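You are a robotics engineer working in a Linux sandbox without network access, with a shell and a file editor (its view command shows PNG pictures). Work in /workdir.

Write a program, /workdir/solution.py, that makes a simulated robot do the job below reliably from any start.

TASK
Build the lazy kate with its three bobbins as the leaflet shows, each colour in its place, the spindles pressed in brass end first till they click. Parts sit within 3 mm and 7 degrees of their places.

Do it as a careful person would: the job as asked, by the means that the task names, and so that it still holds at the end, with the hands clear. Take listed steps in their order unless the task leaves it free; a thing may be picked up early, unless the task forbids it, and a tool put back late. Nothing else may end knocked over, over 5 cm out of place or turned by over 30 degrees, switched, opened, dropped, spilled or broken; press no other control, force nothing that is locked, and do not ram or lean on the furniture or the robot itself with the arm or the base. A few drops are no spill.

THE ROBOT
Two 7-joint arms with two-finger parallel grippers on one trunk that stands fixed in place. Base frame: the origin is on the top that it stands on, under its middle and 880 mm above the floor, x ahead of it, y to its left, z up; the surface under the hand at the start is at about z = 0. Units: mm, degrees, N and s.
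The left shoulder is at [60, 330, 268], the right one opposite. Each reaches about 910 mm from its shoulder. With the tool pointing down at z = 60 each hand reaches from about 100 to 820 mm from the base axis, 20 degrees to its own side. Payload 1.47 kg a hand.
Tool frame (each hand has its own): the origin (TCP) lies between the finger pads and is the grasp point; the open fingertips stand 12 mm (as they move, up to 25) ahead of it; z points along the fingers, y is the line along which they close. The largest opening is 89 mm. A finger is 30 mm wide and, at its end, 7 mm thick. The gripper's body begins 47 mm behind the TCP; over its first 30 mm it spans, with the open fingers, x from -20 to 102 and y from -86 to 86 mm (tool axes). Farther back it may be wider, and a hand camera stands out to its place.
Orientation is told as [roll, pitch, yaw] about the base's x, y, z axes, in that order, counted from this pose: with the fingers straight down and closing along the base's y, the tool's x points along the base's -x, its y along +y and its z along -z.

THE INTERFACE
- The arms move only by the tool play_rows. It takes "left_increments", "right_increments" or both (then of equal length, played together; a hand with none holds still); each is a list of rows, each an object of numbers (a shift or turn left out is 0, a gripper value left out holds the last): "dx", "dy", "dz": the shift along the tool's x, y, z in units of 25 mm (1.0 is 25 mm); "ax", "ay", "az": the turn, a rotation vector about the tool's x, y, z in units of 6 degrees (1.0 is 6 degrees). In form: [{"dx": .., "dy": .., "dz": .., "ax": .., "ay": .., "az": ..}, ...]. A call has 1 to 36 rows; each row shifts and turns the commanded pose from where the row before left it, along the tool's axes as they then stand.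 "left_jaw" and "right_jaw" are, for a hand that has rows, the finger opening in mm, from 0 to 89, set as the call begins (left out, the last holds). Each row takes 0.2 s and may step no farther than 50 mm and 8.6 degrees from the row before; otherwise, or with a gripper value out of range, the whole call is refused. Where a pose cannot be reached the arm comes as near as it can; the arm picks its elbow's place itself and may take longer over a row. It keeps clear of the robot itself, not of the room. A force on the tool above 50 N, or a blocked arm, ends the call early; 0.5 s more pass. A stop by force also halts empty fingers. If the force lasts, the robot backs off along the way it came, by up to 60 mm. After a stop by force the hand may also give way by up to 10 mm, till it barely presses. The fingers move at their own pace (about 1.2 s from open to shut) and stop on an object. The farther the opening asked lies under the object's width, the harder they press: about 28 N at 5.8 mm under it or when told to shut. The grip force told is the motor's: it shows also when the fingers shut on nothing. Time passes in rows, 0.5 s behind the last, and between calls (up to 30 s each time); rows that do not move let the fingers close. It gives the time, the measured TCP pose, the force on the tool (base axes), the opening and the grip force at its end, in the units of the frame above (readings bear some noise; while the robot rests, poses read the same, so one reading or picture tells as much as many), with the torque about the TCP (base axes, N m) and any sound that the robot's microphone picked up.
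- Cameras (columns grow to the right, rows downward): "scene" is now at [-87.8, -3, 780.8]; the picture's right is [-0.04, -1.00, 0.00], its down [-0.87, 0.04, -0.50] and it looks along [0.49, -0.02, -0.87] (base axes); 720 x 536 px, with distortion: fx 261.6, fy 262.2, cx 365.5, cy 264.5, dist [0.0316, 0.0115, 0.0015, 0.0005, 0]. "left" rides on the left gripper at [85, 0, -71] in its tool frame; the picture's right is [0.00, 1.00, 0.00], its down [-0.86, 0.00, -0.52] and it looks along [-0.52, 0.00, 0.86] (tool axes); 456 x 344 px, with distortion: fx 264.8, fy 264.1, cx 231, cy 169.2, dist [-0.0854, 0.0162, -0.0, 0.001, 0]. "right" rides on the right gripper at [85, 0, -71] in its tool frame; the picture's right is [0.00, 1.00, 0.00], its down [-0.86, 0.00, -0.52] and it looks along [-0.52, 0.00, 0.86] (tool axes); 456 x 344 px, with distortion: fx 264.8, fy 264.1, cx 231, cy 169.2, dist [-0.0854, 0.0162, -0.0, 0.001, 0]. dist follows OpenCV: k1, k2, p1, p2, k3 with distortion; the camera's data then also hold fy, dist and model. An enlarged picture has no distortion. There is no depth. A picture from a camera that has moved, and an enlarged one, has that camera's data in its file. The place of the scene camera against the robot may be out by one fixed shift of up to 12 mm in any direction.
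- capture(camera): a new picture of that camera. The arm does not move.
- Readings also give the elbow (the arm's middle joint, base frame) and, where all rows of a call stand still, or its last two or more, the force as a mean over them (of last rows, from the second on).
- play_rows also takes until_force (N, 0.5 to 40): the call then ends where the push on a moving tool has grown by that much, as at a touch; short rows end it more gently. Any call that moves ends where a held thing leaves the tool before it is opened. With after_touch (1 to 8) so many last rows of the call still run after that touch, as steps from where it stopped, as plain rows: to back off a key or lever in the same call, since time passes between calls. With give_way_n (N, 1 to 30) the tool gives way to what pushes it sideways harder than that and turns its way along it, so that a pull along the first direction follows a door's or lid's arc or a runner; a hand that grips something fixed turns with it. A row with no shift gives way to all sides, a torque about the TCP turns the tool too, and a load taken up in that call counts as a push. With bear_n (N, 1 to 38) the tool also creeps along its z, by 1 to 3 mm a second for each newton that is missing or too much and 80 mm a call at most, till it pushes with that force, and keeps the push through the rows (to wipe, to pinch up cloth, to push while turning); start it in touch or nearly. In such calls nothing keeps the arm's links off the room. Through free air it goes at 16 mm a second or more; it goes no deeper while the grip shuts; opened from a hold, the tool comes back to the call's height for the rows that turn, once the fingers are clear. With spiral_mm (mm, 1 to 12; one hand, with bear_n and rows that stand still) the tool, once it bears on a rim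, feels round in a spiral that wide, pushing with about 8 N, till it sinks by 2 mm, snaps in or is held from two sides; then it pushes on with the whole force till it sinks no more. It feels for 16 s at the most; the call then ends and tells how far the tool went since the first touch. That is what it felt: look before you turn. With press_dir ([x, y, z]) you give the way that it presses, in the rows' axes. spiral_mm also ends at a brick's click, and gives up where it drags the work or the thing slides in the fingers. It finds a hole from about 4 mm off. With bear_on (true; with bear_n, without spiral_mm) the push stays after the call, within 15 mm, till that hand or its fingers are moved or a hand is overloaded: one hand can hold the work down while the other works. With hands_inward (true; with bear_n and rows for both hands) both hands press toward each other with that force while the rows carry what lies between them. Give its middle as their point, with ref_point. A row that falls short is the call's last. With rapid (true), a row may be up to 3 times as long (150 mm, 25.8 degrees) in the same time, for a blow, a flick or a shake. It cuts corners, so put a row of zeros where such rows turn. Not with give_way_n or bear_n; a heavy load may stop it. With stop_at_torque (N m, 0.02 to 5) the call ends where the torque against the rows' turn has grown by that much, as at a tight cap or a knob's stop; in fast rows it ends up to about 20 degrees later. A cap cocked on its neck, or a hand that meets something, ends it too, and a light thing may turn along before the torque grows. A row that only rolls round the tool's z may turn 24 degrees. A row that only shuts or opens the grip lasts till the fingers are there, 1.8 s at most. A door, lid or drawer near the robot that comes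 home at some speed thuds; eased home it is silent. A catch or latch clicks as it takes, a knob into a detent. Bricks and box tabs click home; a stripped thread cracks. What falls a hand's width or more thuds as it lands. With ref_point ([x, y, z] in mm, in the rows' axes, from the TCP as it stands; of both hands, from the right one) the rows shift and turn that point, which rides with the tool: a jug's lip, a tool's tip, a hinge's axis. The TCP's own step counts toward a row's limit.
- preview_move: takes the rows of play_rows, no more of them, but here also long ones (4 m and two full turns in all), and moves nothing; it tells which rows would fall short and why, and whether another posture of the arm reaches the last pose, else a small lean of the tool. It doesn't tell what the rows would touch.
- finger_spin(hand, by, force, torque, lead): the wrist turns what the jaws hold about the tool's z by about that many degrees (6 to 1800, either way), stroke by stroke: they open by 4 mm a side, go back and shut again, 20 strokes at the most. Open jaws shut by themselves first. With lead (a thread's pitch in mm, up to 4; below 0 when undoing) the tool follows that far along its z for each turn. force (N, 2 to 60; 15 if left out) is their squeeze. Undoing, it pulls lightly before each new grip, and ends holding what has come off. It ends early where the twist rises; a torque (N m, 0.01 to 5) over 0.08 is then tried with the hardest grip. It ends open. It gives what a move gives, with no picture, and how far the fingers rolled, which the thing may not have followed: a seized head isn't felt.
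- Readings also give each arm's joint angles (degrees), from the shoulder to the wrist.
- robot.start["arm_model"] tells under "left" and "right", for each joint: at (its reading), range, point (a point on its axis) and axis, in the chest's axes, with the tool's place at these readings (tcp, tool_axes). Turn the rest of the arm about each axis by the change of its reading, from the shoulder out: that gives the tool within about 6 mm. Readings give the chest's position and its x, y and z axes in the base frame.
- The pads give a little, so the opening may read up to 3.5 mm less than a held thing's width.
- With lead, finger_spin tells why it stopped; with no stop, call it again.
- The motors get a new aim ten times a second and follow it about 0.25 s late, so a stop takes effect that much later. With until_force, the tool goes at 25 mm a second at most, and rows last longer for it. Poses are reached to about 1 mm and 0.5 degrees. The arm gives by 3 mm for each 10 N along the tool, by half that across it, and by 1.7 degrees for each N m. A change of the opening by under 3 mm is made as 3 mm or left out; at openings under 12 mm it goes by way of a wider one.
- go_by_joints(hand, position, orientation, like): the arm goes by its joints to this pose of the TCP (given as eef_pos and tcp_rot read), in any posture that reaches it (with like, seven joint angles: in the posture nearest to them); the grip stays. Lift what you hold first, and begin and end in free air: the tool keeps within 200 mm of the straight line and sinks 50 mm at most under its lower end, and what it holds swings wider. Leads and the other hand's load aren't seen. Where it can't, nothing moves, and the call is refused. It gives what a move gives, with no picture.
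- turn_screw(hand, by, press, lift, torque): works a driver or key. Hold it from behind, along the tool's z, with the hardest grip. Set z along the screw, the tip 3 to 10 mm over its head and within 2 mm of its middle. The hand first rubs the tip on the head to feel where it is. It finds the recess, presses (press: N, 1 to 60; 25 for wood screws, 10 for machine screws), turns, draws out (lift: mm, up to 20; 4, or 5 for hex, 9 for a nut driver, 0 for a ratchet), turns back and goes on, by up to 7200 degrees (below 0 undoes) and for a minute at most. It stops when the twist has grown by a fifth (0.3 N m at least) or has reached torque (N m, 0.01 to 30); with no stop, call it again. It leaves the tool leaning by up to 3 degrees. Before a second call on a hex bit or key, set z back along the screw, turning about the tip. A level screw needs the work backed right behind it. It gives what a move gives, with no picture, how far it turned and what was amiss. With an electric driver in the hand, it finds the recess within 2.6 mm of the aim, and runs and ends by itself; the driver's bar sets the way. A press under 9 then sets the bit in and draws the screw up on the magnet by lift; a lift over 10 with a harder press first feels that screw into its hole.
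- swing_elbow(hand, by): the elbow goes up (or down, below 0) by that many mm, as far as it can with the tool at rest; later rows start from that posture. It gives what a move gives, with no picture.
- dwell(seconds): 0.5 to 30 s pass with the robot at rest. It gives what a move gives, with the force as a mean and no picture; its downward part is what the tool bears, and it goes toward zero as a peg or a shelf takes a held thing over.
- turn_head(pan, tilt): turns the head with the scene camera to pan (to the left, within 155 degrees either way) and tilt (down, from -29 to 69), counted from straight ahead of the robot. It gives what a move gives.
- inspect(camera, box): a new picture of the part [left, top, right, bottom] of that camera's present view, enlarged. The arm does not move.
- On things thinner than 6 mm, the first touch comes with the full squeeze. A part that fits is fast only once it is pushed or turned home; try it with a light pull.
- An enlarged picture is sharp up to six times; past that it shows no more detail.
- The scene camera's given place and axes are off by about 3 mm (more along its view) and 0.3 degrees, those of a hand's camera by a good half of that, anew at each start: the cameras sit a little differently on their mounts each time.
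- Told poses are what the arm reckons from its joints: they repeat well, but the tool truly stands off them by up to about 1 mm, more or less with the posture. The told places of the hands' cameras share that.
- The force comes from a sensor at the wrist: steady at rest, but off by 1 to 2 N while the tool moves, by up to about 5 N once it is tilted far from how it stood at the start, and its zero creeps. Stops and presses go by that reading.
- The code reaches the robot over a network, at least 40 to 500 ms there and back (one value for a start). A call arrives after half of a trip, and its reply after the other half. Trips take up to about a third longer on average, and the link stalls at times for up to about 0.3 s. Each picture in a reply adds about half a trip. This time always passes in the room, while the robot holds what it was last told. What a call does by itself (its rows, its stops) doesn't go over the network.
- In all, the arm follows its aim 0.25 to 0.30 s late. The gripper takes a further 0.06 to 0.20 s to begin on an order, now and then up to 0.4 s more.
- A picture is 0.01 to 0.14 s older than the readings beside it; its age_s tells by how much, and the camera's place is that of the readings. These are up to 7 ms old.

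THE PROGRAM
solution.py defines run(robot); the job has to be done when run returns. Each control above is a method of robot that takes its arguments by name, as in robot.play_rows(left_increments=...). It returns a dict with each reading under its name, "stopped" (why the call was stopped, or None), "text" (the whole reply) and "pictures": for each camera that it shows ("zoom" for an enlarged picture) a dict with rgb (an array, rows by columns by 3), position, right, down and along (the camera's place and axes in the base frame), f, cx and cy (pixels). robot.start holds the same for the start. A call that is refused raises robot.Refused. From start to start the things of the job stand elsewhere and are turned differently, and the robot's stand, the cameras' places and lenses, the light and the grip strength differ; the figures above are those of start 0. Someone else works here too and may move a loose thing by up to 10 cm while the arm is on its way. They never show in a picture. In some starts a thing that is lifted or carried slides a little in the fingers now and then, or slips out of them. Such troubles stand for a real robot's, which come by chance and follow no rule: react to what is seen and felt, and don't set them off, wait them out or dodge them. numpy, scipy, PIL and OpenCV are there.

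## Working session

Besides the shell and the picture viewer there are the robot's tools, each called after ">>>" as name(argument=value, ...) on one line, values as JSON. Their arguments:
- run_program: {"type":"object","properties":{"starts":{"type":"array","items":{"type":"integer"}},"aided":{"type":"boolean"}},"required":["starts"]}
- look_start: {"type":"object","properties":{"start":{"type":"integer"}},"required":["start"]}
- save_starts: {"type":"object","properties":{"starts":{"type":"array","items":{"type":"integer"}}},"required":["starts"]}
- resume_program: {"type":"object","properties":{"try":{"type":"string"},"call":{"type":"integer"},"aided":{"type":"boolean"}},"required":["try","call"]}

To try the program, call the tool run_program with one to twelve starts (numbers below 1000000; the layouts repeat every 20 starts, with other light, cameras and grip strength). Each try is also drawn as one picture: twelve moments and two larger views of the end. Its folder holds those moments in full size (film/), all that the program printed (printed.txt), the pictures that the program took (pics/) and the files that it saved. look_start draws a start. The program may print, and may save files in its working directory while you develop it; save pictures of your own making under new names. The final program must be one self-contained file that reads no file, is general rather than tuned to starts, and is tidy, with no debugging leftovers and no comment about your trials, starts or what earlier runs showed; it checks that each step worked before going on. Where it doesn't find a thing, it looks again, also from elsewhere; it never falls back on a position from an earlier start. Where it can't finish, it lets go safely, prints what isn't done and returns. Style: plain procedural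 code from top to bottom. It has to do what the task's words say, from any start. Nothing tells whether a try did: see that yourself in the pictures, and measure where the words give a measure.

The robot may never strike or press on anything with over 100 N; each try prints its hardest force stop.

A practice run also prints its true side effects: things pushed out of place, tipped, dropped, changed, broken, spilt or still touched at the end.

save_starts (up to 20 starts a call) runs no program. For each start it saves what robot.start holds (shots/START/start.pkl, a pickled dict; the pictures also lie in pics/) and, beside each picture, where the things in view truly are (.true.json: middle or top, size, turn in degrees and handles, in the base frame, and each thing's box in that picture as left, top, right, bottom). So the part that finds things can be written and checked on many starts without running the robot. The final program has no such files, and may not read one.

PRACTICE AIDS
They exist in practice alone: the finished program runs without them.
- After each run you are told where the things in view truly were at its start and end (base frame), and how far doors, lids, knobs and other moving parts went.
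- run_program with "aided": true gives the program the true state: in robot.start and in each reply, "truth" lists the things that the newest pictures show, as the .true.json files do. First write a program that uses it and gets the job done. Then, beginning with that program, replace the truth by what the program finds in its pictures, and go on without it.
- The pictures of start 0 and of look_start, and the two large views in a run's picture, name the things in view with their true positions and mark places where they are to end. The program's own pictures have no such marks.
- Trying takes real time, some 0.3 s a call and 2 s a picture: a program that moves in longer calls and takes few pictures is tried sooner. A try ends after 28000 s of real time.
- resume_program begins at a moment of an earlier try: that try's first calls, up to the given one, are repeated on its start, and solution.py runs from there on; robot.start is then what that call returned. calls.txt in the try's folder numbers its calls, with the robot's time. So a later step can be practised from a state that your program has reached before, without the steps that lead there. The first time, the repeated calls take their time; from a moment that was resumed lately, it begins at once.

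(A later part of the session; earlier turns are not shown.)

```bash
cd /workdir; cat dev/p5.py | sed -n 1,420p
```

```text
# ---------------------------------------------------------------- getting to know the room

def calibrate(hand):
    """Corrects a hand camera's mount from three looks at the base; gives the base's pose as this hand finds it."""
    base, marks, sightings = STATE["fixtures"]["base"]["pose"], SHAPES["base"]["edges"][:, :3], []
    for yaw in (0, 80, 160):
        move(hand, *route(hand, (base[0] + UP * 150, tool_rotation(0, 0, yaw * SIDES[hand]))), opening=89)
        view = look(hand)
        if yaw == 0:
            set_grey(view)
        pose, _ = fit([view], "base", base, [8, 8, 0, 0, 0, 1])
        pose, score = fit([view], "base", pose, [1.5, 1.5, 2, 0.4, 0.4, 0.3])
        pixels = project(view, apply(pose, marks))
        if score > 0.25:
            sightings.append((view, in_picture(view, pixels), pixels))
    if len(sightings) < 2:
        raise Mishap(f"the {hand} hand's camera doesn't see the base")

    def misses(values):
        STATE["mount_error"][hand] = values[:3], turn(values[3:6], 1)
        guess = base[0] + (*values[6:8], 0), turn(UP, values[8]) @ base[1]
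        return guess, np.concatenate([(project(view, apply(guess, marks)) - pixels)[shown].ravel()
                                      for view, shown, pixels in sightings])

    usual, start = np.array([2, 2, 2, 0.2, 0.2, 0.2, 20, 20, 3]), misses(np.zeros(9))[1]
    slopes = np.array([misses(change)[1] - start for change in np.diag(usual / 4)]).T * 4
    return misses(-usual * np.linalg.solve(slopes.T @ slopes + 15 * np.eye(9), slopes.T @ start))[0]


def see_fixtures():
    """Finds the fixtures with the head camera, turning the head if need be."""
    for pan, tilt in ((0, 58), (0, 50), (15, 60), (-15, 60)):
        ask("turn_head", pan=pan, tilt=tilt)
        note_camera("scene")
        view = look("scene", grid((100, 680), (-600, 600), (0, 200)))
        set_grey(view)
        if find_fixtures(view):
            return view
    raise Mishap("the base, the rack or the leaflet isn't to be seen")


def learn_room():
    """Finds the fixtures, brings all cameras into agreement on the base, and reads the leaflet's colour order."""
    for hand in SIDES:
        note_camera(hand)
        park(hand)
    view = see_fixtures()
    found = {"scene": STATE["fixtures"]["base"]["pose"]}
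    for hand in SIDES:
        found[hand] = calibrate(hand)
        park(hand)
    base = (found["left"][0] + found["right"][0]) / 2, Rotation.from_matrix([found[h][1] for h in SIDES]).mean().as_matrix()
    STATE["bias"] = {camera: base[0] - pose[0] for camera, pose in found.items()}
    STATE["aim"] = {hand: tool_pose(hand) for hand in SIDES}
    if not find_fixtures(view):
        see_fixtures()
    STATE["fixtures"]["base"]["pose"] = base
    lay_floor()
    STATE["foreign"] = cv2.distanceTransform(np.uint8(STATE["floor"] == 0), cv2.DIST_L2, 3) * CELL > 140
    leaflet = STATE["fixtures"]["leaflet"]
    for margin in (10, 60):
        order = colour_order(look("scene", apply(leaflet["pose"], SHAPES["leaflet"]["skin"]), margin))
        if order:
            return order
    raise Mishap("the leaflet's colours can't be read")


def still_there(views, thing):
    """Whether the pictures show a loose part where it was, or what is built hides that place."""
    for view in views:
        pixels = project(view, apply(thing["pose"], colour_points(thing["kind"])))
        if in_picture(view, pixels).mean() > 0.7:
            if quality(view, thing) > 0.35 or refit(view, thing, 2.5)["quality"] > 0.3:
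                return True
            if sample(np.float32(silhouettes(view, STATE["built"])), pixels[None]).mean() > 0.3:
                return True
    return False


def follow_base(view):
    """Notes where the base stands, if it has been pushed aside with all that is built on it."""
    base, edges = STATE["fixtures"]["base"], []
    things, old = [base] + STATE["built"], base["pose"]
    for thing in things:
        own = seen_edges(SHAPES[thing["kind"]], apply(invert(thing["pose"]), camera_pose(view)[0]))
        pose = compose(invert(old), thing["pose"])
        edges.append(np.c_[apply(pose, own[:, :3]), own[:, 3:] @ pose[1].T])
    SHAPES["kate"], USUAL_EDGES["kate"] = dict(SHAPES["base"], edges=np.vstack(edges)), len(np.vstack(edges))
    seen, _ = fit([view], "kate", old, [6, 6, 0, 0, 0, 2])
    seen, score = fit([view], "kate", seen, [1, 1, 0, 0, 0, 0.3])
    new = compose(seen, base.setdefault("view_error", compose(invert(seen), old)))
    if score > 0.1 and np.linalg.norm(apply(new, HOLES) - apply(old, HOLES), axis=1).max() > 2:
        for thing in things:
            thing["pose"] = compose(new, (thing.get("place", np.zeros(3)), EYE))
            thing.pop("found", None)
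        lay_floor()


def survey():
    """Brings the base, the loose parts and the clutter up to date from the head camera, with the hands aside."""
    for hand in SIDES:
        park(hand)
    middle = STATE["fixtures"]["board"]["pose"][0][1]
    views = [look("scene", grid((130, 620), (middle + y - 215, middle + y + 215), [0])) for y in (430, 0, -430)]
    follow_base(views[1])
    STATE["loose"] = [thing for thing in STATE["loose"] if still_there(views, thing)]
    find_racked(views)
    find_parts(views)
    map_clutter(views)


def parts_for(job):
    return [thing for thing in STATE["loose"] if (thing["kind"], thing["colour"]) == (job["kind"], job["colour"])]


def search_with_hands(job):
    """Looks for a job's part with the hand cameras, where the head camera may not see it."""
    STATE["mistaken"] = []
    for x, y, yaw in ((380, 0, 170), (330, 130, 90), (300, 380, 90), (480, 300, 60), (220, 520, 90)):
        for hand, side in SIDES.items():
            pose = np.array([x, y * side, 270.0]), tool_rotation(0, 0, yaw * side)
            park(OTHER[hand])
            if in_reach(hand, *route(hand, pose)):
                move(hand, *route(hand, pose), opening=89)
                find_parts([look(hand)])
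            if parts_for(job):
                return


# ---------------------------------------------------------------- taking a part

RODS = ("spindle", "core", "post")
SYMMETRIC = ("pad", "core", "bar")
GRIP_HEIGHTS = dict(spindle=36, core=36, post=17.5, knob=1.5)  # along a part's axis, as it is put on
LYING_GRIP_HEIGHTS = dict(spindle=-14, core=-17, post=-36)  # these leave room for the other hand
SLANTS = dict(post=-20)  # leaning the hand keeps it clear of the knobs
HOVER = 82
ASIDE = 70  # the cost of a grip that is only good for laying a part down elsewhere


def slant_of(grip):
    """By how much a held part's top leans toward the hand's camera."""
    return np.degrees(np.arctan2(grip[0, 2], -grip[2, 2]))


def needs_other_hand(kind, slant):
    return abs(slant) > 120 or (kind in RODS and abs(slant) > 52)


def slant_cost(kind, slant):
    """How awkward it is to put on a part that is held at this slant."""
    if abs(slant) <= 36:
        return abs(slant - SLANTS.get(kind, 0)) * (1 if kind in SLANTS else 0.25)
    if kind in RODS:
        return 20 + 0.25 * abs(slant + 90) if -125 < slant < -55 else np.inf
    if kind in ("pulley", "disc", "knob") and abs(slant) > 150:
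        return 20 + 0.25 * (180 - abs(slant))
    return 0.25 * slant if 0 < slant < 82 and kind != "bar" else np.inf


def grip_at(kind, rotation, point):
    """The grip at this point of a part that is so turned in the tool's frame, its width and the depth of its bite."""
    skin, height = SHAPES[kind]["skin"], point[2]
    near = (skin[abs(skin[:, 2] - height) < 12] - point) @ rotation.T
    width = 2 * near[:, 1].max()
    thickness = SHAPES[kind]["half"] - height * np.sign(rotation[2, 2]) if abs(rotation[2, 2]) > 0.7 else near[:, 2].max()
    bite = min(thickness - 1, fingertips(width))
    return (UP * (fingertips(width) - bite) - rotation @ point, rotation), width, bite


def grip_places(kind, slant):
    """Where on a part and along the fingers' width it may be gripped, each with a cost."""
    if kind not in RODS or not needs_other_hand(kind, slant):
        usual = [(UP * GRIP_HEIGHTS.get(kind, 0), shift, 0.6 * abs(shift)) for shift in (0, -8, 8)]
        ends = [(EYE[1] * y, shift, ASIDE + abs(y) / 9) for y in (-95, -45, 45, 95) for shift in (0, -15, 15)]
        return usual + ends * (kind == "bar")
    best, half = LYING_GRIP_HEIGHTS[kind], SHAPES[kind]["half"]
    heights = [height for height in best + np.arange(-48, 80, 12) if 9 - half < height < GRIP_HEIGHTS[kind] + 12]
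    return [(UP * height, 0, 0.2 * abs(height - best) + ASIDE * (height > best)) for height in heights]


def possible_grips(thing):
    """Ways to hold a part from above as it lies, each with a cost."""
    kind, (position, rotation) = thing["kind"], thing["pose"]
    ways = [(rotation, 0)] + [(rotation @ turn(EYE[0], 180), 0)] * (kind in SYMMETRIC)
    if kind == "knob" and rotation[2, 2] < 0.9:
        ways.append((EYE, ASIDE))
    for own, extra in ways:
        level = np.degrees(np.arctan2(own[2, 1], own[2, 0]))
        spins = dict(bar=(90, 270), post=around(90)).get(kind, level + np.array(around(10)))
        for across in (own @ turn(UP, spin)[:, 1] for spin in spins):
            closing = across if abs(across[2]) > 0.12 else unit(across * (1, 1, 0))
            for pitch in range(-50, 51, 10) if abs(closing[2]) < 0.4 else ():
                along = turn(closing, pitch) @ unit(closing * closing[2] - UP)
                held = np.array([np.cross(closing, along), closing, along]) @ own
                awkward = extra + min(slant_cost(kind, slant_of(held)), ASIDE)
                lean = 0.05 * abs(pitch) + max(abs(pitch) - 30, 0) + 20 * abs(closing[2])
                for point, shift, off in grip_places(kind, slant_of(held)) if awkward < 2 * ASIDE else ():
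                    grip, width, bite = grip_at(kind, held, point)
                    yield dict(pose=compose((position, own), invert((grip[0] + (shift, 0, 0), held))),
                               part=(position, own), width=width, bite=bite, aside=max(awkward, off) >= ASIDE,
                               cost=awkward + lean + off + 30 * (kind == "post" and width < 17))


def grip_plans(thing):
    """The grips for which there is room, for either hand, the best first."""
    grips, best = list(possible_grips(thing)), {}
    known = known_heights(without=thing)
    maps = spread_out(known, 2), spread_out(known, 9), spread_out(STATE["clutter"], 4)
    for width in {round(grip["width"]) for grip in grips}:
        group = [grip for grip in grips if round(grip["width"]) == width]
        for spare in (16, 8):
            needs = lifts(gripper_points(width + spare, width), [grip["pose"] for grip in group], *maps)
            for grip, hard, near, unknown in zip(group, *needs):
                rise, key = max(hard + 1, 0), tuple(grip["pose"][1].round(2).ravel())
                cost = grip["cost"] + 2 * rise - spare + 0.6 * min(max(near - rise, 0), 15)
                cost += 0.5 * min(max(unknown - rise, 0), 100)
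                fits = rise < max(0.55 * grip["bite"], 1.5 if thing["kind"] == "spindle" else 3)
                if fits and (key not in best or cost < best[key]["cost"]):
                    best[key] = dict(grip, pose=raised(grip["pose"], rise), opening=width + spare, cost=cost)
    plans = [dict(plan, hand=hand) for plan in best.values() for hand in SIDES]
    for plan in plans:
        plan["cost"] += hand_cost(plan["hand"], plan["pose"]) + 25 * sum(is_like(plan, one) for one in thing.get("failed", []))
        plan["cost"] -= 5 * is_close(STATE["aim"][plan["hand"]], raised(plan["pose"], HOVER))
    return sorted(plans, key=lambda plan: plan["cost"])


def hand_cost(hand, pose):
    """How much a hand has to cross over, turn its wrist, fold its arm or be woken for a pose."""
    yaw, now = (lean_and_yaw(hand, rotation)[1] * SIDES[hand] for rotation in (pose[1], STATE["aim"][hand][1]))
    crossing, wrist = max(-SIDES[hand] * pose[0][1], 0), apply(pose, -247 * UP)
    cramp = max(210 - min(np.linalg.norm((wrist - shoulder)[:2]) for shoulder in SHOULDERS.values()), 0)
    return (0.06 * crossing + 0.8 * cramp + 0.025 * abs(yaw - 60) + 0.02 * abs(yaw - now) + 4 * STATE["parked"][hand]
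            + 1000 * (not -25 < yaw < 285))


def is_like(plan, other):
    return plan["hand"] == other["hand"] and angle(plan["pose"][1][:, 0], other["pose"][1][:, 0]) < 28


def is_close(pose, other):
    shift, twist = compose(invert(pose), other)
    return np.linalg.norm(shift) < 18 and Rotation.from_matrix(twist).magnitude() < 0.3


def first_in_reach(plans, above, refused):
    """The best plan whose pose the hand reaches from that far above; the others that were tried join the refused."""
    limit = len(refused) + 14
    for plan in plans:
        if len(refused) < limit and not any(is_like(plan, other) for other in refused):
            hand, hover = plan["hand"], raised(plan["pose"], above)
            park(OTHER[hand])
            if in_reach(hand, *([hover] if is_close(STATE["aim"][hand], hover) else route(hand, hover)), plan["pose"]):
                return plan
            refused.append(plan)
    return None


def refit(view, thing, slack):
    if not thing.get("upright"):
        return settle(view, thing, slack)
    pose, score = fit([view], thing["kind"], thing["pose"], [slack, slack, 0, 0.7, 0.7, 0], stiffness=0.01)
    return dict(thing, pose=pose, quality=score)


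def fit_in_two(views, thing):
    """A part fitted to two pictures: as it seemed to rest or, if that fits clearly better, on whatever it may lie."""
    kind, pose = thing["kind"], thing["pose"]
    sight = unit(camera_pose(views[0])[0] - pose[0])
    axes = turn_onto(UP, sight)
    guesses = [fit(views, kind, (pose[0] + sight * by, pose[1]), [2.5, 2.5, 6, 7, 7, 3], axes)[0] for by in (0, 9, 20)]
    free = [fit(views, kind, guess, [1, 1, 2, 2, 2, 1], axes)[0] for guess in guesses + [pose]]
    poses = [fit(views, kind, pose, [1, 1, 0, 0, 0, 1])[0]] + free
    sunk = np.array([0] + [max(resting_height(kind, one[0][None], one[1], False)[0] - one[0][2], 0) for one in free])
    scores = np.array([np.mean([quality(view, dict(thing, pose=one)) for view in views]) for one in poses]) * (sunk < 5)
    scores[0] += 0.04
    best = scores.argmax()
    return dict(thing, pose=raised(poses[best], sunk[best]), quality=scores[best])


def look_from_aside(hand, thing):
    """A second view of a part, from a little to the side where the hand has more room."""
    here, heights = STATE["aim"][hand], spread_out(np.maximum(known_heights(), STATE["clutter"]), 12)
    ways = [[compose(here, (EYE[1] * by, EYE)) for by in span(0, end, 9)] for end in (50, -50)]
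    needs = [max(lifts(hand_points(hand), poses, heights)[0].max() + 8, 0) for poses in ways]
    side = np.argmin([need + 0.1 * abs(poses[-1][0][1]) for need, poses in zip(needs, ways)])
    move(hand, raised(here, needs[side]), raised(ways[side][-1], needs[side]), tolerance=np.inf)
    return look(hand, apply(thing["pose"], SHAPES[thing["kind"]]["skin"]), 25)


def look_closely(hand, thing):
    """Finds a part anew with the hand's camera: at its place, else anywhere in view."""
    kind, colour = thing["kind"], thing["colour"]
    others = [other for other in all_things() if other is not thing]
    known = [other for other in others if other["kind"] not in ("base", "rack") or kind in ("bar", "knob", "post")]
    skin, marks = apply(thing["pose"], SHAPES[kind]["skin"]), apply(thing["pose"], colour_points(kind))
    view, here = look(hand, skin, 22), STATE["aim"][hand]
    if not thing.get("upright") and in_picture(view, project(view, marks)).mean() < 0.7:
        move(hand, *route(hand, (np.r_[marks.mean(0)[:2], here[0][2] + 20], here[1])), tolerance=np.inf)
        view = look(hand, skin, 22)
    found = [(refit(view, thing, 2 if thing.get("upright") else 4), view)]
    if thing.get("upright") and found[0][0]["quality"] > 0.3:
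        return thing.update(found[0][0])
    for wide, rare, enough in ((False, False, 0.45), (True, False, 0.4), (True, True, 0.2)):
        view = look(hand) if wide and not rare else view
        found += [(guess, view) for guess in candidates(view, kind, colour, known, 1, rare) if is_free(guess, others)]
        best, seen_in = max(found, key=lambda one: one[0]["quality"])
        if best["quality"] > enough:
            break
    plain = tilt_of(kind, best["pose"][1]) < 0.5 and best["quality"] > 0.42 and kind not in INTO_BASE
    if not plain and best["quality"] > 0.2:
        best = fit_in_two([seen_in, look_from_aside(hand, best)], dict(best, measured=True))
    if best["quality"] < 0.3:
        raise doubt(thing, f"the {kind} isn't where it was")
    moved = np.linalg.norm(best["pose"][0] - thing["pose"][0]) > 25
    thing.update(best, upright=best.get("upright", False), refused=[] if moved else thing["refused"])


def forget(thing):
    STATE["loose"] = [other for other in STATE["loose"] if other is not thing]


def doubt(thing, why):
    """The mishap of not getting at a part. After a second one it counts as something else, and the part is sought anew."""
    thing["doubts"] = thing.get("doubts", 0) + 1
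    if thing["doubts"] > 1:
        forget(thing)
        STATE["mistaken"].append(thing)
    return Mishap(why)


def close_on(hand, thing, pose, width):
    """Shuts the fingers on a part that lies in this pose, which centres it between them; tells whether they hold it."""
    set_fingers(hand, width - 8)
    if not -5 < reading(hand, "width") - width < 4:
        return False
    position, rotation = compose(invert(tool_pose(hand)), pose)
    if "box" in SHAPES[thing["kind"]]:
        across = rotation[:, abs(rotation[1]).argmax()]
    else:
        across = EYE[1] - rotation[1, 2] * rotation[:, 2]
    grip = position * (1, 0, 1), turn_onto(across * np.sign(across[1]), EYE[1]) @ rotation
    STATE["held"][hand] = dict(kind=thing["kind"], colour=thing["colour"], width=width, grip=grip)
    return True


def take(thing):
    """Picks a loose part up; gives the hand that holds it."""
    thing.update(refused=[], measured=False)
    for looks in range(5):
        plan = first_in_reach(grip_plans(thing), HOVER, thing["refused"])
        if not plan:
            raise doubt(thing, f"no hand finds room at the {thing['kind']} and reaches it")
        hand, hover = plan["hand"], raised(plan["pose"], HOVER)
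        if looks and is_close(STATE["aim"][hand], hover):
            break
        try:
            travel(hand, hover, plan["opening"])
            if thing["measured"]:
                break
            look_closely(hand, thing)
        except Mishap:
            thing.setdefault("failed", []).append(plan)
            raise
    else:
        raise Mishap(f"the {thing['kind']} is seen differently from each side")
    move(hand, hover, opening=plan["opening"], tolerance=2.5)
    left = feel_to(hand, plan["pose"], 5)
    if STATE["reading"]["stopped"]:
        follow(hand, [raised(STATE["aim"][hand], 0.7)])
    held = left < (12 if thing["kind"] == "spindle" else 4) and close_on(hand, thing, plan["part"], plan["width"])
    if not held:
        thing.setdefault("failed", []).append(plan)
        set_fingers(hand, plan["opening"])
    else:
        forget(thing)
    lift(hand, hover[0][2])
    if not held:
        raise Mishap(f"the fingers didn't get the {thing['kind']}")
    if plan["aside"]:
        raise Mishap(f"the {thing['kind']} has to be laid down for a better grip")
    return hand


def check_grip(hand):
    """Sees whether the held part has slid down or up in the fingers, or swung between them; gives its pose."""
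    held, tool = STATE["held"][hand], tool_pose(hand)
    kind, pose, closing = held["kind"], compose(tool, held["grip"]), tool[1][:, 1]
    shape, down = SHAPES[kind], unit(closing * closing[2] - UP)
    view = look(hand, apply(pose, shape["skin"]), 16)
    axes = np.c_[np.cross(closing, down), closing, down]
    reach = max(shape["half"] - 12, 0)
    pivot = apply(pose, UP * np.clip(apply(invert(held["grip"]), 12 * UP)[2], -reach, reach))
    squash = np.diag([1, reading(hand, "width") / held["width"] if kind == "pad" else 1, 1])
    start, swing = (pose[0], tool[1] @ squash @ held["grip"][1]), min(150 / shape["size"], 6)
    spread = [1.5, 0.5, 0, 0.5, 1, 0] if kind == "spindle" else [0.25, 0.5, 3, 0, 0, 0]
    fits = [fit([view], kind, start, spread, axes, stiffness=0.01, pivot=pivot)]
    slides = span(-8, 40, 4) if kind == "spindle" else (-9, 0, 9, 18, 27) if kind in RODS else (-9, 0, 9)
    for slide, lean in [(slide, 0) for slide in slides] + [(0, swing * times) for times in (3, -3, 6, -6, 10, -10)]:
        if fits[0][1] < 0.55 or kind == "spindle":
            guess = raised(swung(start, pivot, turn(closing, lean)), -slide)
            other, score = fit([view], kind, guess, [0.25, 0.5, 3, 0, swing, 0], axes, stiffness=0.01, pivot=pivot)
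            fits.append((other, score - 0.09))
    best, score = max(fits, key=lambda one: one[1] + (crosswise(view, kind, one[0]) if kind == "spindle" else 0))
    if score > 0.12:
        held["grip"] = apply(invert(tool), best[0]), tool[1].T @ best[1] @ np.linalg.inv(start[1]) @ pose[1]
    return compose(tool, held["grip"])


def hand_over(giver):
    """Passes a part that lies or is upside down in the fingers to the other hand, which takes it by its top."""
    taker, side, held = OTHER[giver], SIDES[giver], STATE["held"][giver]
    kind, meeting = held["kind"], np.array([370.0, 0, 330])
    if kind in RODS:
        giving, taking = tool_rotation(0, -45, -90 * side), tool_rotation(0, 45, -90 * side)
    else:
        giving, taking = tool_rotation(0, 89, 90 * side), tool_rotation(89 * side, 0, 0)
    axis, wanted = giving @ held["grip"][1][:, 2], -taking[:, 2]
```

```bash
cd /workdir; cat dev/p5.py | sed -n 420,760p
```

```text
    axis, wanted = giving @ held["grip"][1][:, 2], -taking[:, 2]
    giving = turn_onto(axis, wanted) @ giving
    move(giver, *route(giver, (meeting - giving @ held["grip"][0], giving)), step=35)
    part = check_grip(giver)
    grip, width, _ = grip_at(kind, turn(EYE[1], 180 - SLANTS.get(kind, 0)), UP * GRIP_HEIGHTS.get(kind, 0))
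    poses = [compose((part[0], part[1] @ turn(UP, spin)), invert(grip)) for spin in around(180 if kind == "post" else 2)]
    pose = max(poses, key=lambda one: np.trace(one[1].T @ taking))
    move(taker, *route(taker, compose(pose, (-60 * UP, EYE))), opening=width + 20)
    taken = feel_to(taker, pose, 7) < 5 and close_on(taker, held, part, width)
    leaver = giver if taken else taker
    let_go(leaver)
    move(leaver, compose(STATE["aim"][leaver], (-110 * UP, EYE)), step=25, tolerance=np.inf)
    park(leaver)
    if not taken:
        raise Mishap(f"the {taker} hand didn't get the {kind} from the other")
    return taker


def put_down(hand):
    """Sets what a hand holds on the freest spot on its side of the board."""
    held, side = STATE["held"][hand], SIDES[hand]
    slant = slant_of(held["grip"][1])
    spots = apply(STATE["fixtures"]["board"]["pose"], grid(span(-70, 90, 12), side * span(130, 340, 12), [0]))
    poses = [(spot, tool_rotation(0, 0, yaw * side) @ turn(EYE[1], (slant + 45) % 90 - 45))
             for yaw in (20, 90) for spot in spots]
    heights = np.maximum(known_heights(), STATE["clutter"])
    needs = lifts(hand_points(hand), poses, *[spread_out(heights, by) for by in (4, 16, 32, 50)])
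    costs = np.array([30, 3, 1, 0.3]) @ np.array(needs) + [2 * hand_cost(hand, pose) for pose in poses]
    best = [raised(poses[i], needs[0][i]) for i in np.argsort(costs)[:100:5]]
    pose = next((one for one in best if in_reach(hand, *route(hand, raised(one, HOVER)), one)), best[0])
    travel(hand, raised(pose, HOVER))
    feel_to(hand, raised(pose, -8), 4)
    add_loose(dict(kind=held["kind"], colour=held["colour"], pose=compose(tool_pose(hand), held["grip"]), laid_aside=True))
    let_go(hand)
    lift(hand, pose[0][2] + HOVER + SHAPES[held["kind"]]["half"])


# ---------------------------------------------------------------- putting a part on

# The leaflet's steps in their order, with the height of each part's middle over the base's.
STEPS = dict(spindle=75, pad=17, pulley=29, core=72, disc=112.5, bar=130, knob=148.5, post=55.5)
PLAY = dict(spindle=0.6, post=0.7, bar=0.8, knob=1.1, pad=1.3, pulley=1.5, core=1.5, disc=1.5)  # in lining a part up


def list_jobs(order):
    """The parts in the leaflet's order, each with its place on the base."""
    return [dict(kind=kind, colour=colour if kind in ("pulley", "core", "disc") else None, place=place + UP * height)
            for kind, height in STEPS.items()
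            for place, colour in zip(dict(bar=HOLES[1:2], post=[MORTISE]).get(kind, HOLES), order)]


def entry_height(job):
    """How far above its place a part is as it meets its hole or its spindle's tip."""
    top = 13 if job["kind"] in INTO_BASE else STEPS["spindle"] + SHAPES["spindle"]["half"]
    return top - STEPS[job["kind"]] + SHAPES[job["kind"]]["half"]


def mouths(kind):
    """Where a part meets its hole or its spindles first."""
    return HOLES * (0, 1, 0) - UP * SHAPES[kind]["half"] if kind == "bar" else [-UP * SHAPES[kind]["half"]]


def on_its_spindles(job):
    """A job with its pose: its place, moved to where the parts put on so far have found the spindles to stand."""
    pose = compose(STATE["fixtures"]["base"]["pose"], (job["place"], EYE))
    places, offsets = apply(pose, mouths(job["kind"])), []
    found = np.vstack([places] + [thing.get("found", places) for thing in STATE["built"]])
    for place in places:
        near = (found - place) * (1, 1, 0)
        offsets.append(near[np.linalg.norm(near, axis=1) < 10].mean(0))
    yaw = np.degrees((offsets[-1][0] - offsets[0][0]) / (HOLES[0, 1] - HOLES[-1, 1]))
    return dict(job, pose=(pose[0] + np.mean(offsets, 0), turn(UP, yaw) @ pose[1]))


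def placing_plans(hand, job):
    """The hand's poses that would put the held part in its place, and how far above that it has to let go."""
    held, kind = STATE["held"][hand], job["kind"]
    spins = around(180) if "box" in SHAPES[kind] else twist_in_hand(hand, job) + np.array(around(10))
    poses = [compose((job["pose"][0], job["pose"][1] @ turn(UP, spin)), invert(held["grip"])) for spin in spins]
    around_it = [thing for thing in all_things() if np.linalg.norm((thing["pose"][0] - job["pose"][0])[:2]) > 5]
    maps = spread_out(known_heights(), 2), spread_out(np.maximum(height_map(around_it), STATE["clutter"]), 9)
    hard, near = lifts(gripper_points(held["width"] + 12, held["width"]), poses, *maps)
    rises = np.maximum(hard + 1.5, 0)
    plans = [dict(hand=hand, pose=raised(pose, rise), rise=rise,
                  cost=0.5 * rise + 0.5 * np.clip(crowding - rise, 0, 25) + hand_cost(hand, pose))
             for pose, rise, crowding in zip(poses, rises, near) if rise < entry_height(job) - 9]
    return sorted(plans, key=lambda plan: plan["cost"])


def twist_in_hand(hand, job):
    """The turn about its axis at which the held part would be put on if the hand kept its yaw."""
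    rotation = job["pose"][1].T @ STATE["aim"][hand][1] @ STATE["held"][hand]["grip"][1]
    return np.degrees(np.arctan2(rotation[1, 0] - rotation[0, 1], rotation[0, 0] + rotation[1, 1]))


def sight_hole(hand, job, touching):
    """Corrects the grip from a close picture of the held part's end; gives how far off its hole seems from there."""
    held, tool, base = STATE["held"][hand], tool_pose(hand), STATE["fixtures"]["base"]["pose"]
    kind, pose = held["kind"], compose(tool, held["grip"])
    foot = -UP * SHAPES[kind]["half"]
    hole, end = apply(job["pose"], foot + UP * entry_height(job)), apply(pose, foot)
    view = look(hand, [hole, end], 16)
    if touching:
        pose = raised(pose, hole[2] - end[2])
    pose, score = fit([view], kind, pose, [1.5, 1.5, 0, 0, 0, 0], stiffness=0.004)
    if score > 0.1:
        held["grip"] = compose(invert(tool), pose)
    seen, score = fit([view], "base", base, [1, 1, 0, 0, 0, 0], stiffness=0.01)
    return (seen[0] - base[0]) * (score > 0.05)


def seat_for(hand, job, offset):
    """The pose near the hand's present one that would put the held part home, and how far above it the hand ends."""
    for plan in placing_plans(hand, job):
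        if is_like(plan, dict(hand=hand, pose=STATE["aim"][hand])):
            return (plan["pose"][0] + offset - UP * plan["rise"], plan["pose"][1]), plan["rise"]
    raise Mishap(f"the {job['kind']} has turned in the fingers")


def nudges(hand, job):
    """The shifts with which a part is tried in turn. They lean toward the shoulder, as a pushing arm strays from it."""
    kind, inward = job["kind"], unit((SHOULDERS[hand] - job["pose"][0]) * (1, 1, 0))
    shifts = [(0, 0)] * (3 if kind in INTO_BASE else 1) + [(2, 0), (0, 2), (0, -2), (-2, 0), *grid((2.4, -2.4), (2.4, -2.4))]
    return PLAY[kind] * np.add(shifts, (0.5 * (kind != "spindle"), 0)) @ [inward, np.cross(UP, inward)]


def thread(hand, job):
    """Lowers the held part onto its spindle or into its hole, trying anew where it doesn't go in."""
    kind, entry, held = job["kind"], entry_height(job), STATE["held"][hand]
    above, slant = entry + (18 if kind in INTO_BASE else 12), slant_of(held["grip"][1])
    hover = above + 25 * (kind in INTO_BASE)
    plan = first_in_reach(placing_plans(hand, job), hover, [])
    if not plan:
        raise Mishap(f"the {hand} hand doesn't reach the {kind}'s place")
    move(hand, *route(hand, raised(plan["pose"], hover - plan["rise"])), step=40)
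    offset, touching = np.zeros(3), False
    for attempt, nudge in enumerate(nudges(hand, job)):
        if not touching:
            check_grip(hand)
        if abs(slant_of(held["grip"][1]) - slant) > (8 if kind == "core" else 16) and kind not in INTO_BASE:
            raise Mishap(f"the {kind} has swung in the fingers")
        if kind in INTO_BASE and not touching:
            move(hand, raised(seat_for(hand, job, 0)[0], above))
            offset = sight_hole(hand, job, False)
        seat, rise = seat_for(hand, job, offset + nudge)
        line_up(hand, raised(seat, entry + 5), apply(held["grip"], mouths(kind)), PLAY[kind])
        if kind == "spindle":
            feel_to(hand, raised(STATE["aim"][hand], -entry - 6.5), 4)
        else:
            ease_down(hand, entry + 5 - rise + (2.5 if rise < 2 else 0), 10 if kind == "knob" else 14)
        pose = compose(tool_pose(hand), held["grip"]) if kind == "spindle" else check_grip(hand)
        off = apply(pose, mouths(kind)).mean(0) - apply(job["pose"], mouths(kind)).mean(0)
        deep = off[2] < entry - 7
        if deep and np.linalg.norm(off[:2]) < 6 and angle(pose[1][:, 2], UP) < (3 if kind == "bar" else 14):
            if kind != "spindle":
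                job["found"] = apply(pose, -np.array(mouths(kind)))
            if kind != "spindle" or press_in(hand, seat):
                return
        touching = kind in INTO_BASE and abs(off[2] - entry) < 4.5 and attempt % 4 < 3
        if touching:
            sight_hole(hand, job, True)
        move(hand, raised(STATE["aim"][hand], (entry + 8 if touching else above) - min(off[2], entry)), step=25)
    raise Mishap(f"the {kind} doesn't go in")


def press_in(hand, line):
    """Presses the held spindle down in short steps, keeping the hand on this line; tells whether it is fast."""
    STATE["heard"], rest = "", reading(hand, "contact_force")[2]
    for _ in range(16):
        (position, rotation), aim = tool_pose(hand), STATE["aim"][hand]
        twist = Rotation.from_matrix(line[1] @ rotation.T).as_rotvec(degrees=True)
        step = 0.8 * (line[0] - position) * (1, 1, 0) - 2.5 * UP
        if not follow(hand, [(aim[0] + step, turn(twist, 0.6) @ aim[1])]):
            break
        if "snap" in STATE["heard"] or "click" in STATE["heard"] or reading(hand, "contact_force")[2] - rest > 30:
            break
    follow(hand, [tool_pose(hand)])
    if "snap" in STATE["heard"] or "click" in STATE["heard"]:
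        return True
    return feel_to(hand, raised(STATE["aim"][hand], 12), 3.5) > 4


def seen_height(hand, job):
    """How far above its place the hand's camera sees a job's part, or None if it doesn't see it upright there."""
    kind, skin = job["kind"], SHAPES[job["kind"]]["skin"]
    rises = span(0, entry_height(job), 1.5)
    view = look(hand, np.vstack([apply(raised(job["pose"], rise), skin) for rise in rises[[0, -1]]]), 8)
    thing, least = dict(job, upright=kind == "spindle"), dict(spindle=0.2, knob=0.46).get(kind, 0.3)
    scores = [quality(view, dict(thing, pose=raised(job["pose"], rise))) - 0.0005 * rise for rise in rises]
    fits = [fit([view], kind, raised(job["pose"], rise), [0.7, 0.7, 2, 0, 0, 0], stiffness=0.02)[0]
            for rise in (0, rises[np.argmax(scores)])]
    scores = [quality(view, dict(thing, pose=pose)) + bonus for pose, bonus in zip(fits, (0.04, 0))]
    return (fits[np.argmax(scores)][0] - job["pose"][0])[2] if max(scores) > least else None


def straighten(hand, job):
    """Nudges a knob that may be perched askew on its spindle's tip upright, across the way in which it was held."""
    yaw = lean_and_yaw(hand, STATE["aim"][hand][1])[1]
    pose = job["pose"][0] + UP * 24, tool_rotation(0, 0, yaw + 90 * np.sign(135 * SIDES[hand] - yaw))
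    move(hand, *route(hand, raised(pose, 35)), opening=52)
    if feel_to(hand, pose, 4) < 4:
        set_fingers(hand, 25.5)
        set_fingers(hand, 52)
    lift(hand, pose[0][2] + 45)


def push_down(hand, job):
    """Pushes a part that hangs on its spindle down with the fingertips; tells whether it is felt to be home."""
    rotation = tool_rotation(0, 0, lean_and_yaw(hand, STATE["aim"][hand][1])[1])
    top = job["pose"][0] + UP * (SHAPES[job["kind"]]["half"] + fingertips(13))
    goal = raised((top, rotation), max(lifts(gripper_points(13, 13), [(top, rotation)], known_heights())[0][0] + 2, 0))
    above = raised((top, rotation), entry_height(job) + 15)
    move(hand, *route(hand, above), opening=0 if job["kind"] == "knob" else 13)
    feel_to(hand, raised(goal, -4 if goal[0][2] < top[2] + 3 else 0), 8)
    home = STATE["reading"]["stopped"] and abs(tool_pose(hand)[0][2] - top[2]) < 2.5
    lift(hand, above[0][2])
    return home


def put_on(hand, job):
    """Puts the held part in its place and makes sure that it is there."""
    kind, slipped = job["kind"], False
    try:
        thread(hand, job)
        let_go(hand)
    except Mishap as mishap:
        if STATE["held"][hand] or np.linalg.norm((tool_pose(hand)[0] - job["pose"][0])[:2]) > 60:
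            raise
        print(mishap)
        slipped = True
        set_fingers(hand, 70)
    rotation = STATE["aim"][hand][1]
    upright = tool_rotation(0, 0, lean_and_yaw(hand, rotation)[1]) if rotation[2, 2] > -0.8 else rotation
    lift(hand, max(228, STATE["aim"][hand][0][2] + 30))
    if slipped or upright is not rotation:
        move(hand, *route(hand, (job["pose"][0] * (1, 1, 0) + UP * 235, upright)))
    height = seen_height(hand, job)
    if kind in INTO_BASE and height is not None and (height > 5 or slipped and kind == "spindle"):
        add_loose(dict(job, pose=raised(job["pose"], height)))
        raise Mishap(f"the {kind} stands loose in its hole")
    for _ in range(2):
        if kind not in INTO_BASE and (height is None or height > (8 if kind in ("pad", "pulley") else 3.5)):
            if kind == "knob":
                straighten(hand, job)
            height = 0 if push_down(hand, job) else seen_height(hand, job)
    if height is None:
        raise Mishap(f"the {kind} isn't in its place")
    if height > 8:
        print(f"The {kind} seems to sit {height:.0f} mm too high.")
    STATE["built"].append(job)


# ---------------------------------------------------------------- the whole job

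def free_hands():
    """Lays down whatever is held and takes both hands aside."""
    for hand in 2 * sorted(SIDES, key=lambda one: STATE["held"][one] is not None):
        try:
            if STATE["held"][hand]:
                put_down(hand)
            park(hand)
        except Mishap as mishap:
            print(mishap)


def is_on_base(thing):
    floor = STATE["floor"][cells_of(apply(thing["pose"], SHAPES[thing["kind"]]["skin"]))]
    return not thing.get("upright") and (floor > STATE["floor"].max() - 2).mean() > 0.1


def gap_between(*things):
    one, other = (apply(thing["pose"], SHAPES[thing["kind"]]["skin"][::5]) for thing in things)
    return np.linalg.norm(one[:, None] - other, axis=2).min()


def choose_part(job):
    """What to pick up next: whatever lies on the base, else the handiest part for the job, else what is in its way."""
    place = apply(STATE["fixtures"]["base"]["pose"], job["place"])
    parts = sorted(parts_for(job), key=lambda thing: (len(thing.get("failed", [])) // 2, thing.get("upright", False),
                                                      np.linalg.norm(thing["pose"][0] - place)))
    if not parts:
        raise Mishap(f"no {job['kind']} is to be found")
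    strays = [thing for thing in STATE["loose"] if is_on_base(thing) and len(thing.get("failed", [])) < 3]
    neighbours = [thing for thing in STATE["loose"]
                  if not thing.get("upright") and not thing.get("laid_aside") and gap_between(thing, parts[0]) < 45]
    neighbours.sort(key=lambda thing: gap_between(thing, parts[0]))
    for part in strays + parts + neighbours:
        if grip_plans(part):
            return part
    raise doubt(parts[0], f"there is no room to grip the {job['kind']}")


def build_in(job):
    """Does one job, looking round and beginning anew after each mishap; tells whether it is done."""
    for _ in range(12):
        try:
            if not parts_for(job):
                search_with_hands(job)
            part = choose_part(job)
            hand = take(part)
            if (part["kind"], part["colour"]) != (job["kind"], job["colour"]):
                raise Mishap(f"a {part['kind']} was in the way and is laid aside")
            if needs_other_hand(job["kind"], slant_of(STATE["held"][hand]["grip"][1])):
                hand = hand_over(hand)
            put_on(hand, on_its_spindles(job))
            return True
        except Mishap as mishap:
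            print(mishap)
            free_hands()
            survey()
    return False


def run(robot):
    cameras = (*SIDES, "scene")
    STATE.update(robot=robot, reading=robot.start, heard="", cameras={}, grey={}, fixtures={}, built=[], loose=[],
                 mistaken=[], clutter=np.zeros(CELLS, np.float32), bias={camera: np.zeros(3) for camera in cameras},
                 mount_error={camera: (np.zeros(3), EYE) for camera in cameras},
                 held=dict.fromkeys(SIDES), parked=dict.fromkeys(SIDES, False))
    STATE["aim"] = {hand: tool_pose(hand) for hand in SIDES}
    left_to_do = ["all"]
    try:
        jobs = list_jobs(learn_room())
        STATE["parts"] = [(job["kind"], job["colour"]) for job in jobs]
        left_to_do = [f"{colour or ''} {kind}".strip() for kind, colour in STATE["parts"]]
        survey()
        if not missing_parts():
            STATE["foreign"] |= spread_out(STATE["clutter"] * (STATE["floor"] == 0), 8) > 0
        for job in jobs:
            if not build_in(job):
                break
            left_to_do.pop(0)
    except (Mishap, robot.Refused) as mishap:
        print(mishap)
    free_hands()
    print("Not built in: " + ", ".join(left_to_do) if left_to_do else "The lazy kate is built.")
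```

```bash
cd /workdir; cat dev/p4.py
```

```text
# ---------------------------------------------------------------- the robot

SIDES = dict(left=1, right=-1)
OTHER = dict(left="right", right="left")
SHOULDERS = dict(left=np.array([60, 330, 268]), right=np.array([60, -330, 268]))
FINGERS_DOWN = np.diag([-1.0, 1, -1])
PARKING = dict(left=([330, 400, 340], [47, -44, -37, 128, -25, 90, -161]),
               right=([330, -400, 340], [55, -45, -50, 128, -33, 90, -161]))


class Mishap(Exception):
    """A step didn't work; the text tells what was seen or felt."""


def ask(control, **arguments):
    reply = getattr(STATE["robot"], control)(**arguments)
    if "left_eef_pos" in reply:
        STATE["reading"] = reply
    STATE["heard"] += "".join(row for row in reply["text"].splitlines() if row.startswith("heard"))
    return reply


def reading(hand, name):
    return np.array(STATE["reading"][f"{hand}_{name}"], float)


def tool_rotation(roll, pitch, yaw):
    return Rotation.from_euler("xyz", [roll, pitch, yaw], degrees=True).as_matrix() @ FINGERS_DOWN


def tool_pose(hand):
    return reading(hand, "eef_pos") + STATE["bias"][hand], tool_rotation(*reading(hand, "tcp_rot"))


def picture_pose(picture):
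    axes = np.array([picture["right"], picture["down"], picture["along"]]).T
    return np.array(picture["position"], float), Rotation.from_matrix(axes).as_matrix()


def note_camera(camera):
    """Notes a camera's lens, and its place on its hand or in the room."""
    picture = ask("capture", camera=camera)["pictures"][camera]
    pose = picture_pose(picture)
    STATE["cameras"][camera] = dict(
        f=picture["f"], middle=np.array([picture["cx"], picture["cy"]]), size=np.array(picture["rgb"].shape[1::-1]),
        pose=compose(invert(tool_pose(camera)), pose) if camera in SIDES else pose)


def look(camera, points=None, margin=0):
    """A view of these points with a margin around them, or of all that the camera sees."""
    data = STATE["cameras"][camera]
    low, high = np.zeros(2), data["size"]
    if points is not None:
        seen = apply(invert(compose(tool_pose(camera), data["pose"]) if camera in SIDES else data["pose"]), points)
        depth = np.maximum(seen[:, 2:], 40)
        pixels, border = data["middle"] + data["f"] * seen[:, :2] / depth, data["f"] * margin / depth
        low, high = np.clip((pixels - border).min(0), 0, high), np.clip((pixels + border).max(0), 0, high)
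        size = data["size"] * max(((high - low) / data["size"]).max(), 0.17)
        low = np.clip((low + high - size) / 2, 0, data["size"] - size)
        high = low + size
    picture = ask("inspect", camera=camera, box=[int(round(value)) for value in (*low, *high)])["pictures"]["zoom"]
    return make_view(picture, picture_pose(picture), camera)


def lean_and_yaw(hand, rotation):
    """A tool's lean from upright, as a rotation vector, and its yaw within what the wrist can turn."""
    lean = unit(np.cross(UP, -rotation[:, 2])) * angle(UP, -rotation[:, 2])
    level = turn(lean, -1) @ rotation @ FINGERS_DOWN
    middle = 135 * SIDES[hand]
    return lean, middle + (np.degrees(np.arctan2(level[1, 0], level[0, 0])) - middle + 180) % 360 - 180


def way(hand, start, goal, step):
    """Poses that lead from start to goal, easing in and out, with the longest step as given; gently up and down."""
    (lean, yaw), (end_lean, end_yaw) = lean_and_yaw(hand, start[1]), lean_and_yaw(hand, goal[1])
    turning = np.linalg.norm(end_lean - lean) + abs(end_yaw - yaw)
    length = np.linalg.norm(goal[0] - start[0])
    if np.linalg.norm((goal[0] - start[0])[:2]) < 0.3 * length:
        step *= 0.55
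    count = int(max(1.4 * length / step, turning / 8.3)) + 1
    return [(start[0] + (goal[0] - start[0]) * (t - 0.4 * np.sin(2 * np.pi * t) / (2 * np.pi)),
             turn(lean + (end_lean - lean) * t, 1) @ tool_rotation(0, 0, yaw + (end_yaw - yaw) * t))
            for t in np.arange(1, count + 1) / count]


def rows_along(start, poses):
    steps = [compose(invert(a), b) for a, b in zip([start] + poses, poses)]
    values = [np.r_[shift / 25, Rotation.from_matrix(twist).as_rotvec(degrees=True) / 6] for shift, twist in steps]
    return [dict(zip(("dx", "dy", "dz", "ax", "ay", "az"), row.tolist())) for row in values]


def follow(hand, poses, opening=None, **options):
    """Plays the poses, as far as the arm reaches them; tells whether nothing stopped the hand."""
    if opening is not None:
        options[f"{hand}_jaw"] = float(opening)
    for first in range(0, len(poses), 36):
        part = poses[first:first + 36]
        reply = ask("play_rows", **{f"{hand}_increments": rows_along(STATE["aim"][hand], part)}, **options)
        stopped, fell_short = reply["stopped"], "out of reach" in reply["text"]
        STATE["aim"][hand] = tool_pose(hand) if stopped or fell_short else part[-1]
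        held = STATE["held"][hand]
        if held and ("left the tool" in (stopped or "") or reading(hand, "width") < held["width"] - 6):
            STATE["held"][hand], STATE["aim"][hand] = None, tool_pose(hand)
            raise Mishap(f"the {held['kind']} slipped out of the fingers")
        if stopped or fell_short:
            break
    return not stopped


def move(hand, *poses, opening=None, step=45, tolerance=3.5):
    """Moves through free air by way of these poses, and makes up for what is left of the way."""
    STATE["parked"][hand] = False
    for _ in range(4):
        corners = [STATE["aim"][hand], *poses]
        if not follow(hand, [pose for a, b in zip(corners, poses) for pose in way(hand, a, b, step)], opening):
            raise Mishap(f"the {hand} hand was stopped on its way")
        shift, twist = compose(invert(poses[-1]), tool_pose(hand))
        if max(np.linalg.norm(shift), 100 * Rotation.from_matrix(twist).magnitude()) < tolerance:
            return
        STATE["aim"][hand] = tool_pose(hand)
        poses = route(hand, poses[-1]) if np.linalg.norm(shift[:2]) > 10 else poses[-1:]
    raise Mishap(f"the {hand} hand didn't reach its place")


def lift(hand, height):
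    """Raises a hand to this height; where the arm can't go straight up, the wrist leans or turns on the way."""
    goal = raised(STATE["aim"][hand], max(height - STATE["aim"][hand][0][2], 0))
    for _ in range(5):
        move(hand, goal, step=35, tolerance=np.inf)
        pose = STATE["aim"][hand]
        if pose[0][2] > height - 8:
            return
        upright, outward = unit(np.cross(pose[1][:, 2], -UP)), unit(np.cross(UP, pose[0] - SHOULDERS[hand]))
        goals = [(goal[0], turn(axis, by) @ pose[1]) for by in (12, 30) for axis in (outward, upright, UP, -UP)]
        goal = next((one for one in goals if in_reach(hand, one)), (goal[0], turn(upright + outward, 8) @ pose[1]))
    raise Mishap(f"the {hand} hand doesn't come up")


def line_up(hand, goal, points, tolerance):
    """Moves to the goal, and edges on till these points of the tool stand right over their places."""
    move(hand, goal, step=25)
    for _ in range(4):
        misses = (apply(goal, points) - apply(tool_pose(hand), points)) * (1, 1, 0)
        if np.linalg.norm(misses, axis=1).max() < tolerance:
            return
        position, rotation = STATE["aim"][hand]
        yaw = Rotation.from_matrix(goal[1] @ tool_pose(hand)[1].T).as_rotvec(degrees=True)[2] * (len(points) > 1)
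        follow(hand, [(position + 0.6 * misses.mean(0), turn(UP, 0.6 * yaw) @ rotation)])


def feel_to(hand, goal, force):
    """Goes slowly and straight to the goal, or till it touches something; tells how much of the way is left."""
    path = goal[0] - STATE["aim"][hand][0]
    length = np.linalg.norm(path)
    before = np.r_[span(length, min(length, 15), 5)[1:], span(min(length, 15), 0, 2.5)[1:]]
    follow(hand, [(goal[0] - unit(path) * by, goal[1]) for by in before], until_force=force)
    return (goal[0] - tool_pose(hand)[0]) @ unit(path)


def ease_down(hand, depth, firm):
    """Lowers what the hand holds; where it meets a chamfer, the hand pushes so firmly and gives way sideways."""
    end, rest = STATE["aim"][hand][0][2] - depth, reading(hand, "contact_force")[2]
    for step, most, force in [(4, depth, 6), (1.4, 9, 1.7 * firm)] * 3 + [(4, depth, 6)]:
        start = STATE["aim"][hand]
        left = start[0][2] - end
        if left < 3.5:
            return
        free = follow(hand, [raised(start, -by) for by in span(0, min(left, most), step)[1:]],
                      until_force=force, give_way_n=2.5)
        STATE["aim"][hand] = tool_pose(hand)
        if force > 6 and (not free or reading(hand, "contact_force")[2] - rest > firm):
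            return


def set_fingers(hand, opening):
    follow(hand, [STATE["aim"][hand]], np.clip(opening, 0, 89))


def let_go(hand):
    STATE["held"][hand] = None
    set_fingers(hand, reading(hand, "width") + 12)


def in_reach(hand, *poses):
    corners = [STATE["aim"][hand], *poses]
    path = [pose for a, b in zip(corners, poses) for pose in way(hand, a, b, 200)[::-4][::-1]]
    return "fall short" not in ask("preview_move", **{f"{hand}_increments": rows_along(corners[0], path)})["text"]


# ---------------------------------------------------------------- keeping clear

def fingertips(opening):
    """How far the fingertips stand ahead of the TCP at this opening."""
    return np.sqrt(55 ** 2 - (opening / 2 - 8.9) ** 2) - 30


def gripper_points(opening, width):
    """Points on a gripper and its wrist, with the room that the fingers sweep from this opening to that width."""
    tip, knuckle = fingertips(opening), 53 + 0.38 * opening
    outline = np.array([(width / 2 + 4, fingertips(width)), (opening / 2 + 7, tip), (opening / 2 + 15, tip - 13),
                        (opening / 2 + 15, tip - 42), (knuckle, tip - 64), (knuckle, -85), (52, -120)])
    profile = np.vstack([np.linspace(a, b, 6) for a, b in zip(outline, outline[1:])])
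    fingers = [(x, side * y, z) for x in span(-15, 15, 5) for side in (-1, 1) for y, z in profile]
    blocks = [((-20, -52, -110), (27, 52, -47), 6), ((-55, -13, -118), (-29, 13, -76), 8),
              ((27, -20, -110), (70, 20, -75), 10), ((70, -24, -85), (102, 24, -50), 8),
              ((-42, -42, -300), (42, 42, -120), 14)]
    return np.vstack([fingers] + [block_skin(*sizes) for sizes in blocks])


def hand_points(hand):
    """The gripper and what it holds, in the tool's frame."""
    held = STATE["held"][hand]
    if not held:
        return gripper_points(reading(hand, "width"), 0)
    return np.vstack([gripper_points(held["width"], held["width"]), apply(held["grip"], SHAPES[held["kind"]]["skin"])])


def known_heights(without=None):
    return np.maximum(STATE["floor"], height_map([thing for thing in all_things() if thing is not without]))


def lifts(points, poses, *height_maps):
    """For each map, how far each pose has to be raised for these points of the tool to clear it."""
    placed = placed_points(np.array([pose[0] for pose in poses]), np.array([pose[1] for pose in poses]), points)
    index = cells_of(placed)
    return [(heights[index] - placed[..., 2]).max(0) for heights in height_maps]


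def route(hand, goal):
    """Corners of a way up, across above everything, and down to the goal."""
    start = STATE["aim"][hand]
    heights = spread_out(np.maximum(np.maximum(known_heights(), STATE["clutter"]), 85), 14)
    across = [(position * (1, 1, 0), rotation) for position, rotation in [start] + way(hand, start, goal, 12)]
    height = lifts(hand_points(hand), across, heights)[0].max() + 15
    return [raised(pose, height - pose[0][2]) for pose in (start, goal) if pose[0][2] < height] + [goal]


def travel(hand, goal, opening=None):
    """Goes along that way; the last of it feelingly, if something unknown may stand there."""
    corners = route(hand, goal)
    doubt = lifts(hand_points(hand), [goal], spread_out(STATE["clutter"], 6))[0][0]
    if doubt <= 0 or len(corners) < 2:
        return move(hand, *corners, opening=opening)
    move(hand, *corners[:-1], opening=opening)
    if feel_to(hand, goal, 5) > 6:
        raise Mishap(f"the {hand} hand touched something on its way down")


def park(hand):
    """Takes an empty hand up and aside, into a posture from which it reaches well."""
    if STATE["parked"][hand]:
        return
    position, joints = PARKING[hand]
    if STATE["aim"][hand][0][2] < 285:
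        lift(hand, 295)
    try:
        ask("go_by_joints", hand=hand, position=position, orientation=[0, 0, 0], like=joints)
        STATE["aim"][hand] = tool_pose(hand)
    except STATE["robot"].Refused:
        move(hand, (np.array(position, float), FINGERS_DOWN), tolerance=np.inf)
    STATE["parked"][hand] = True
```

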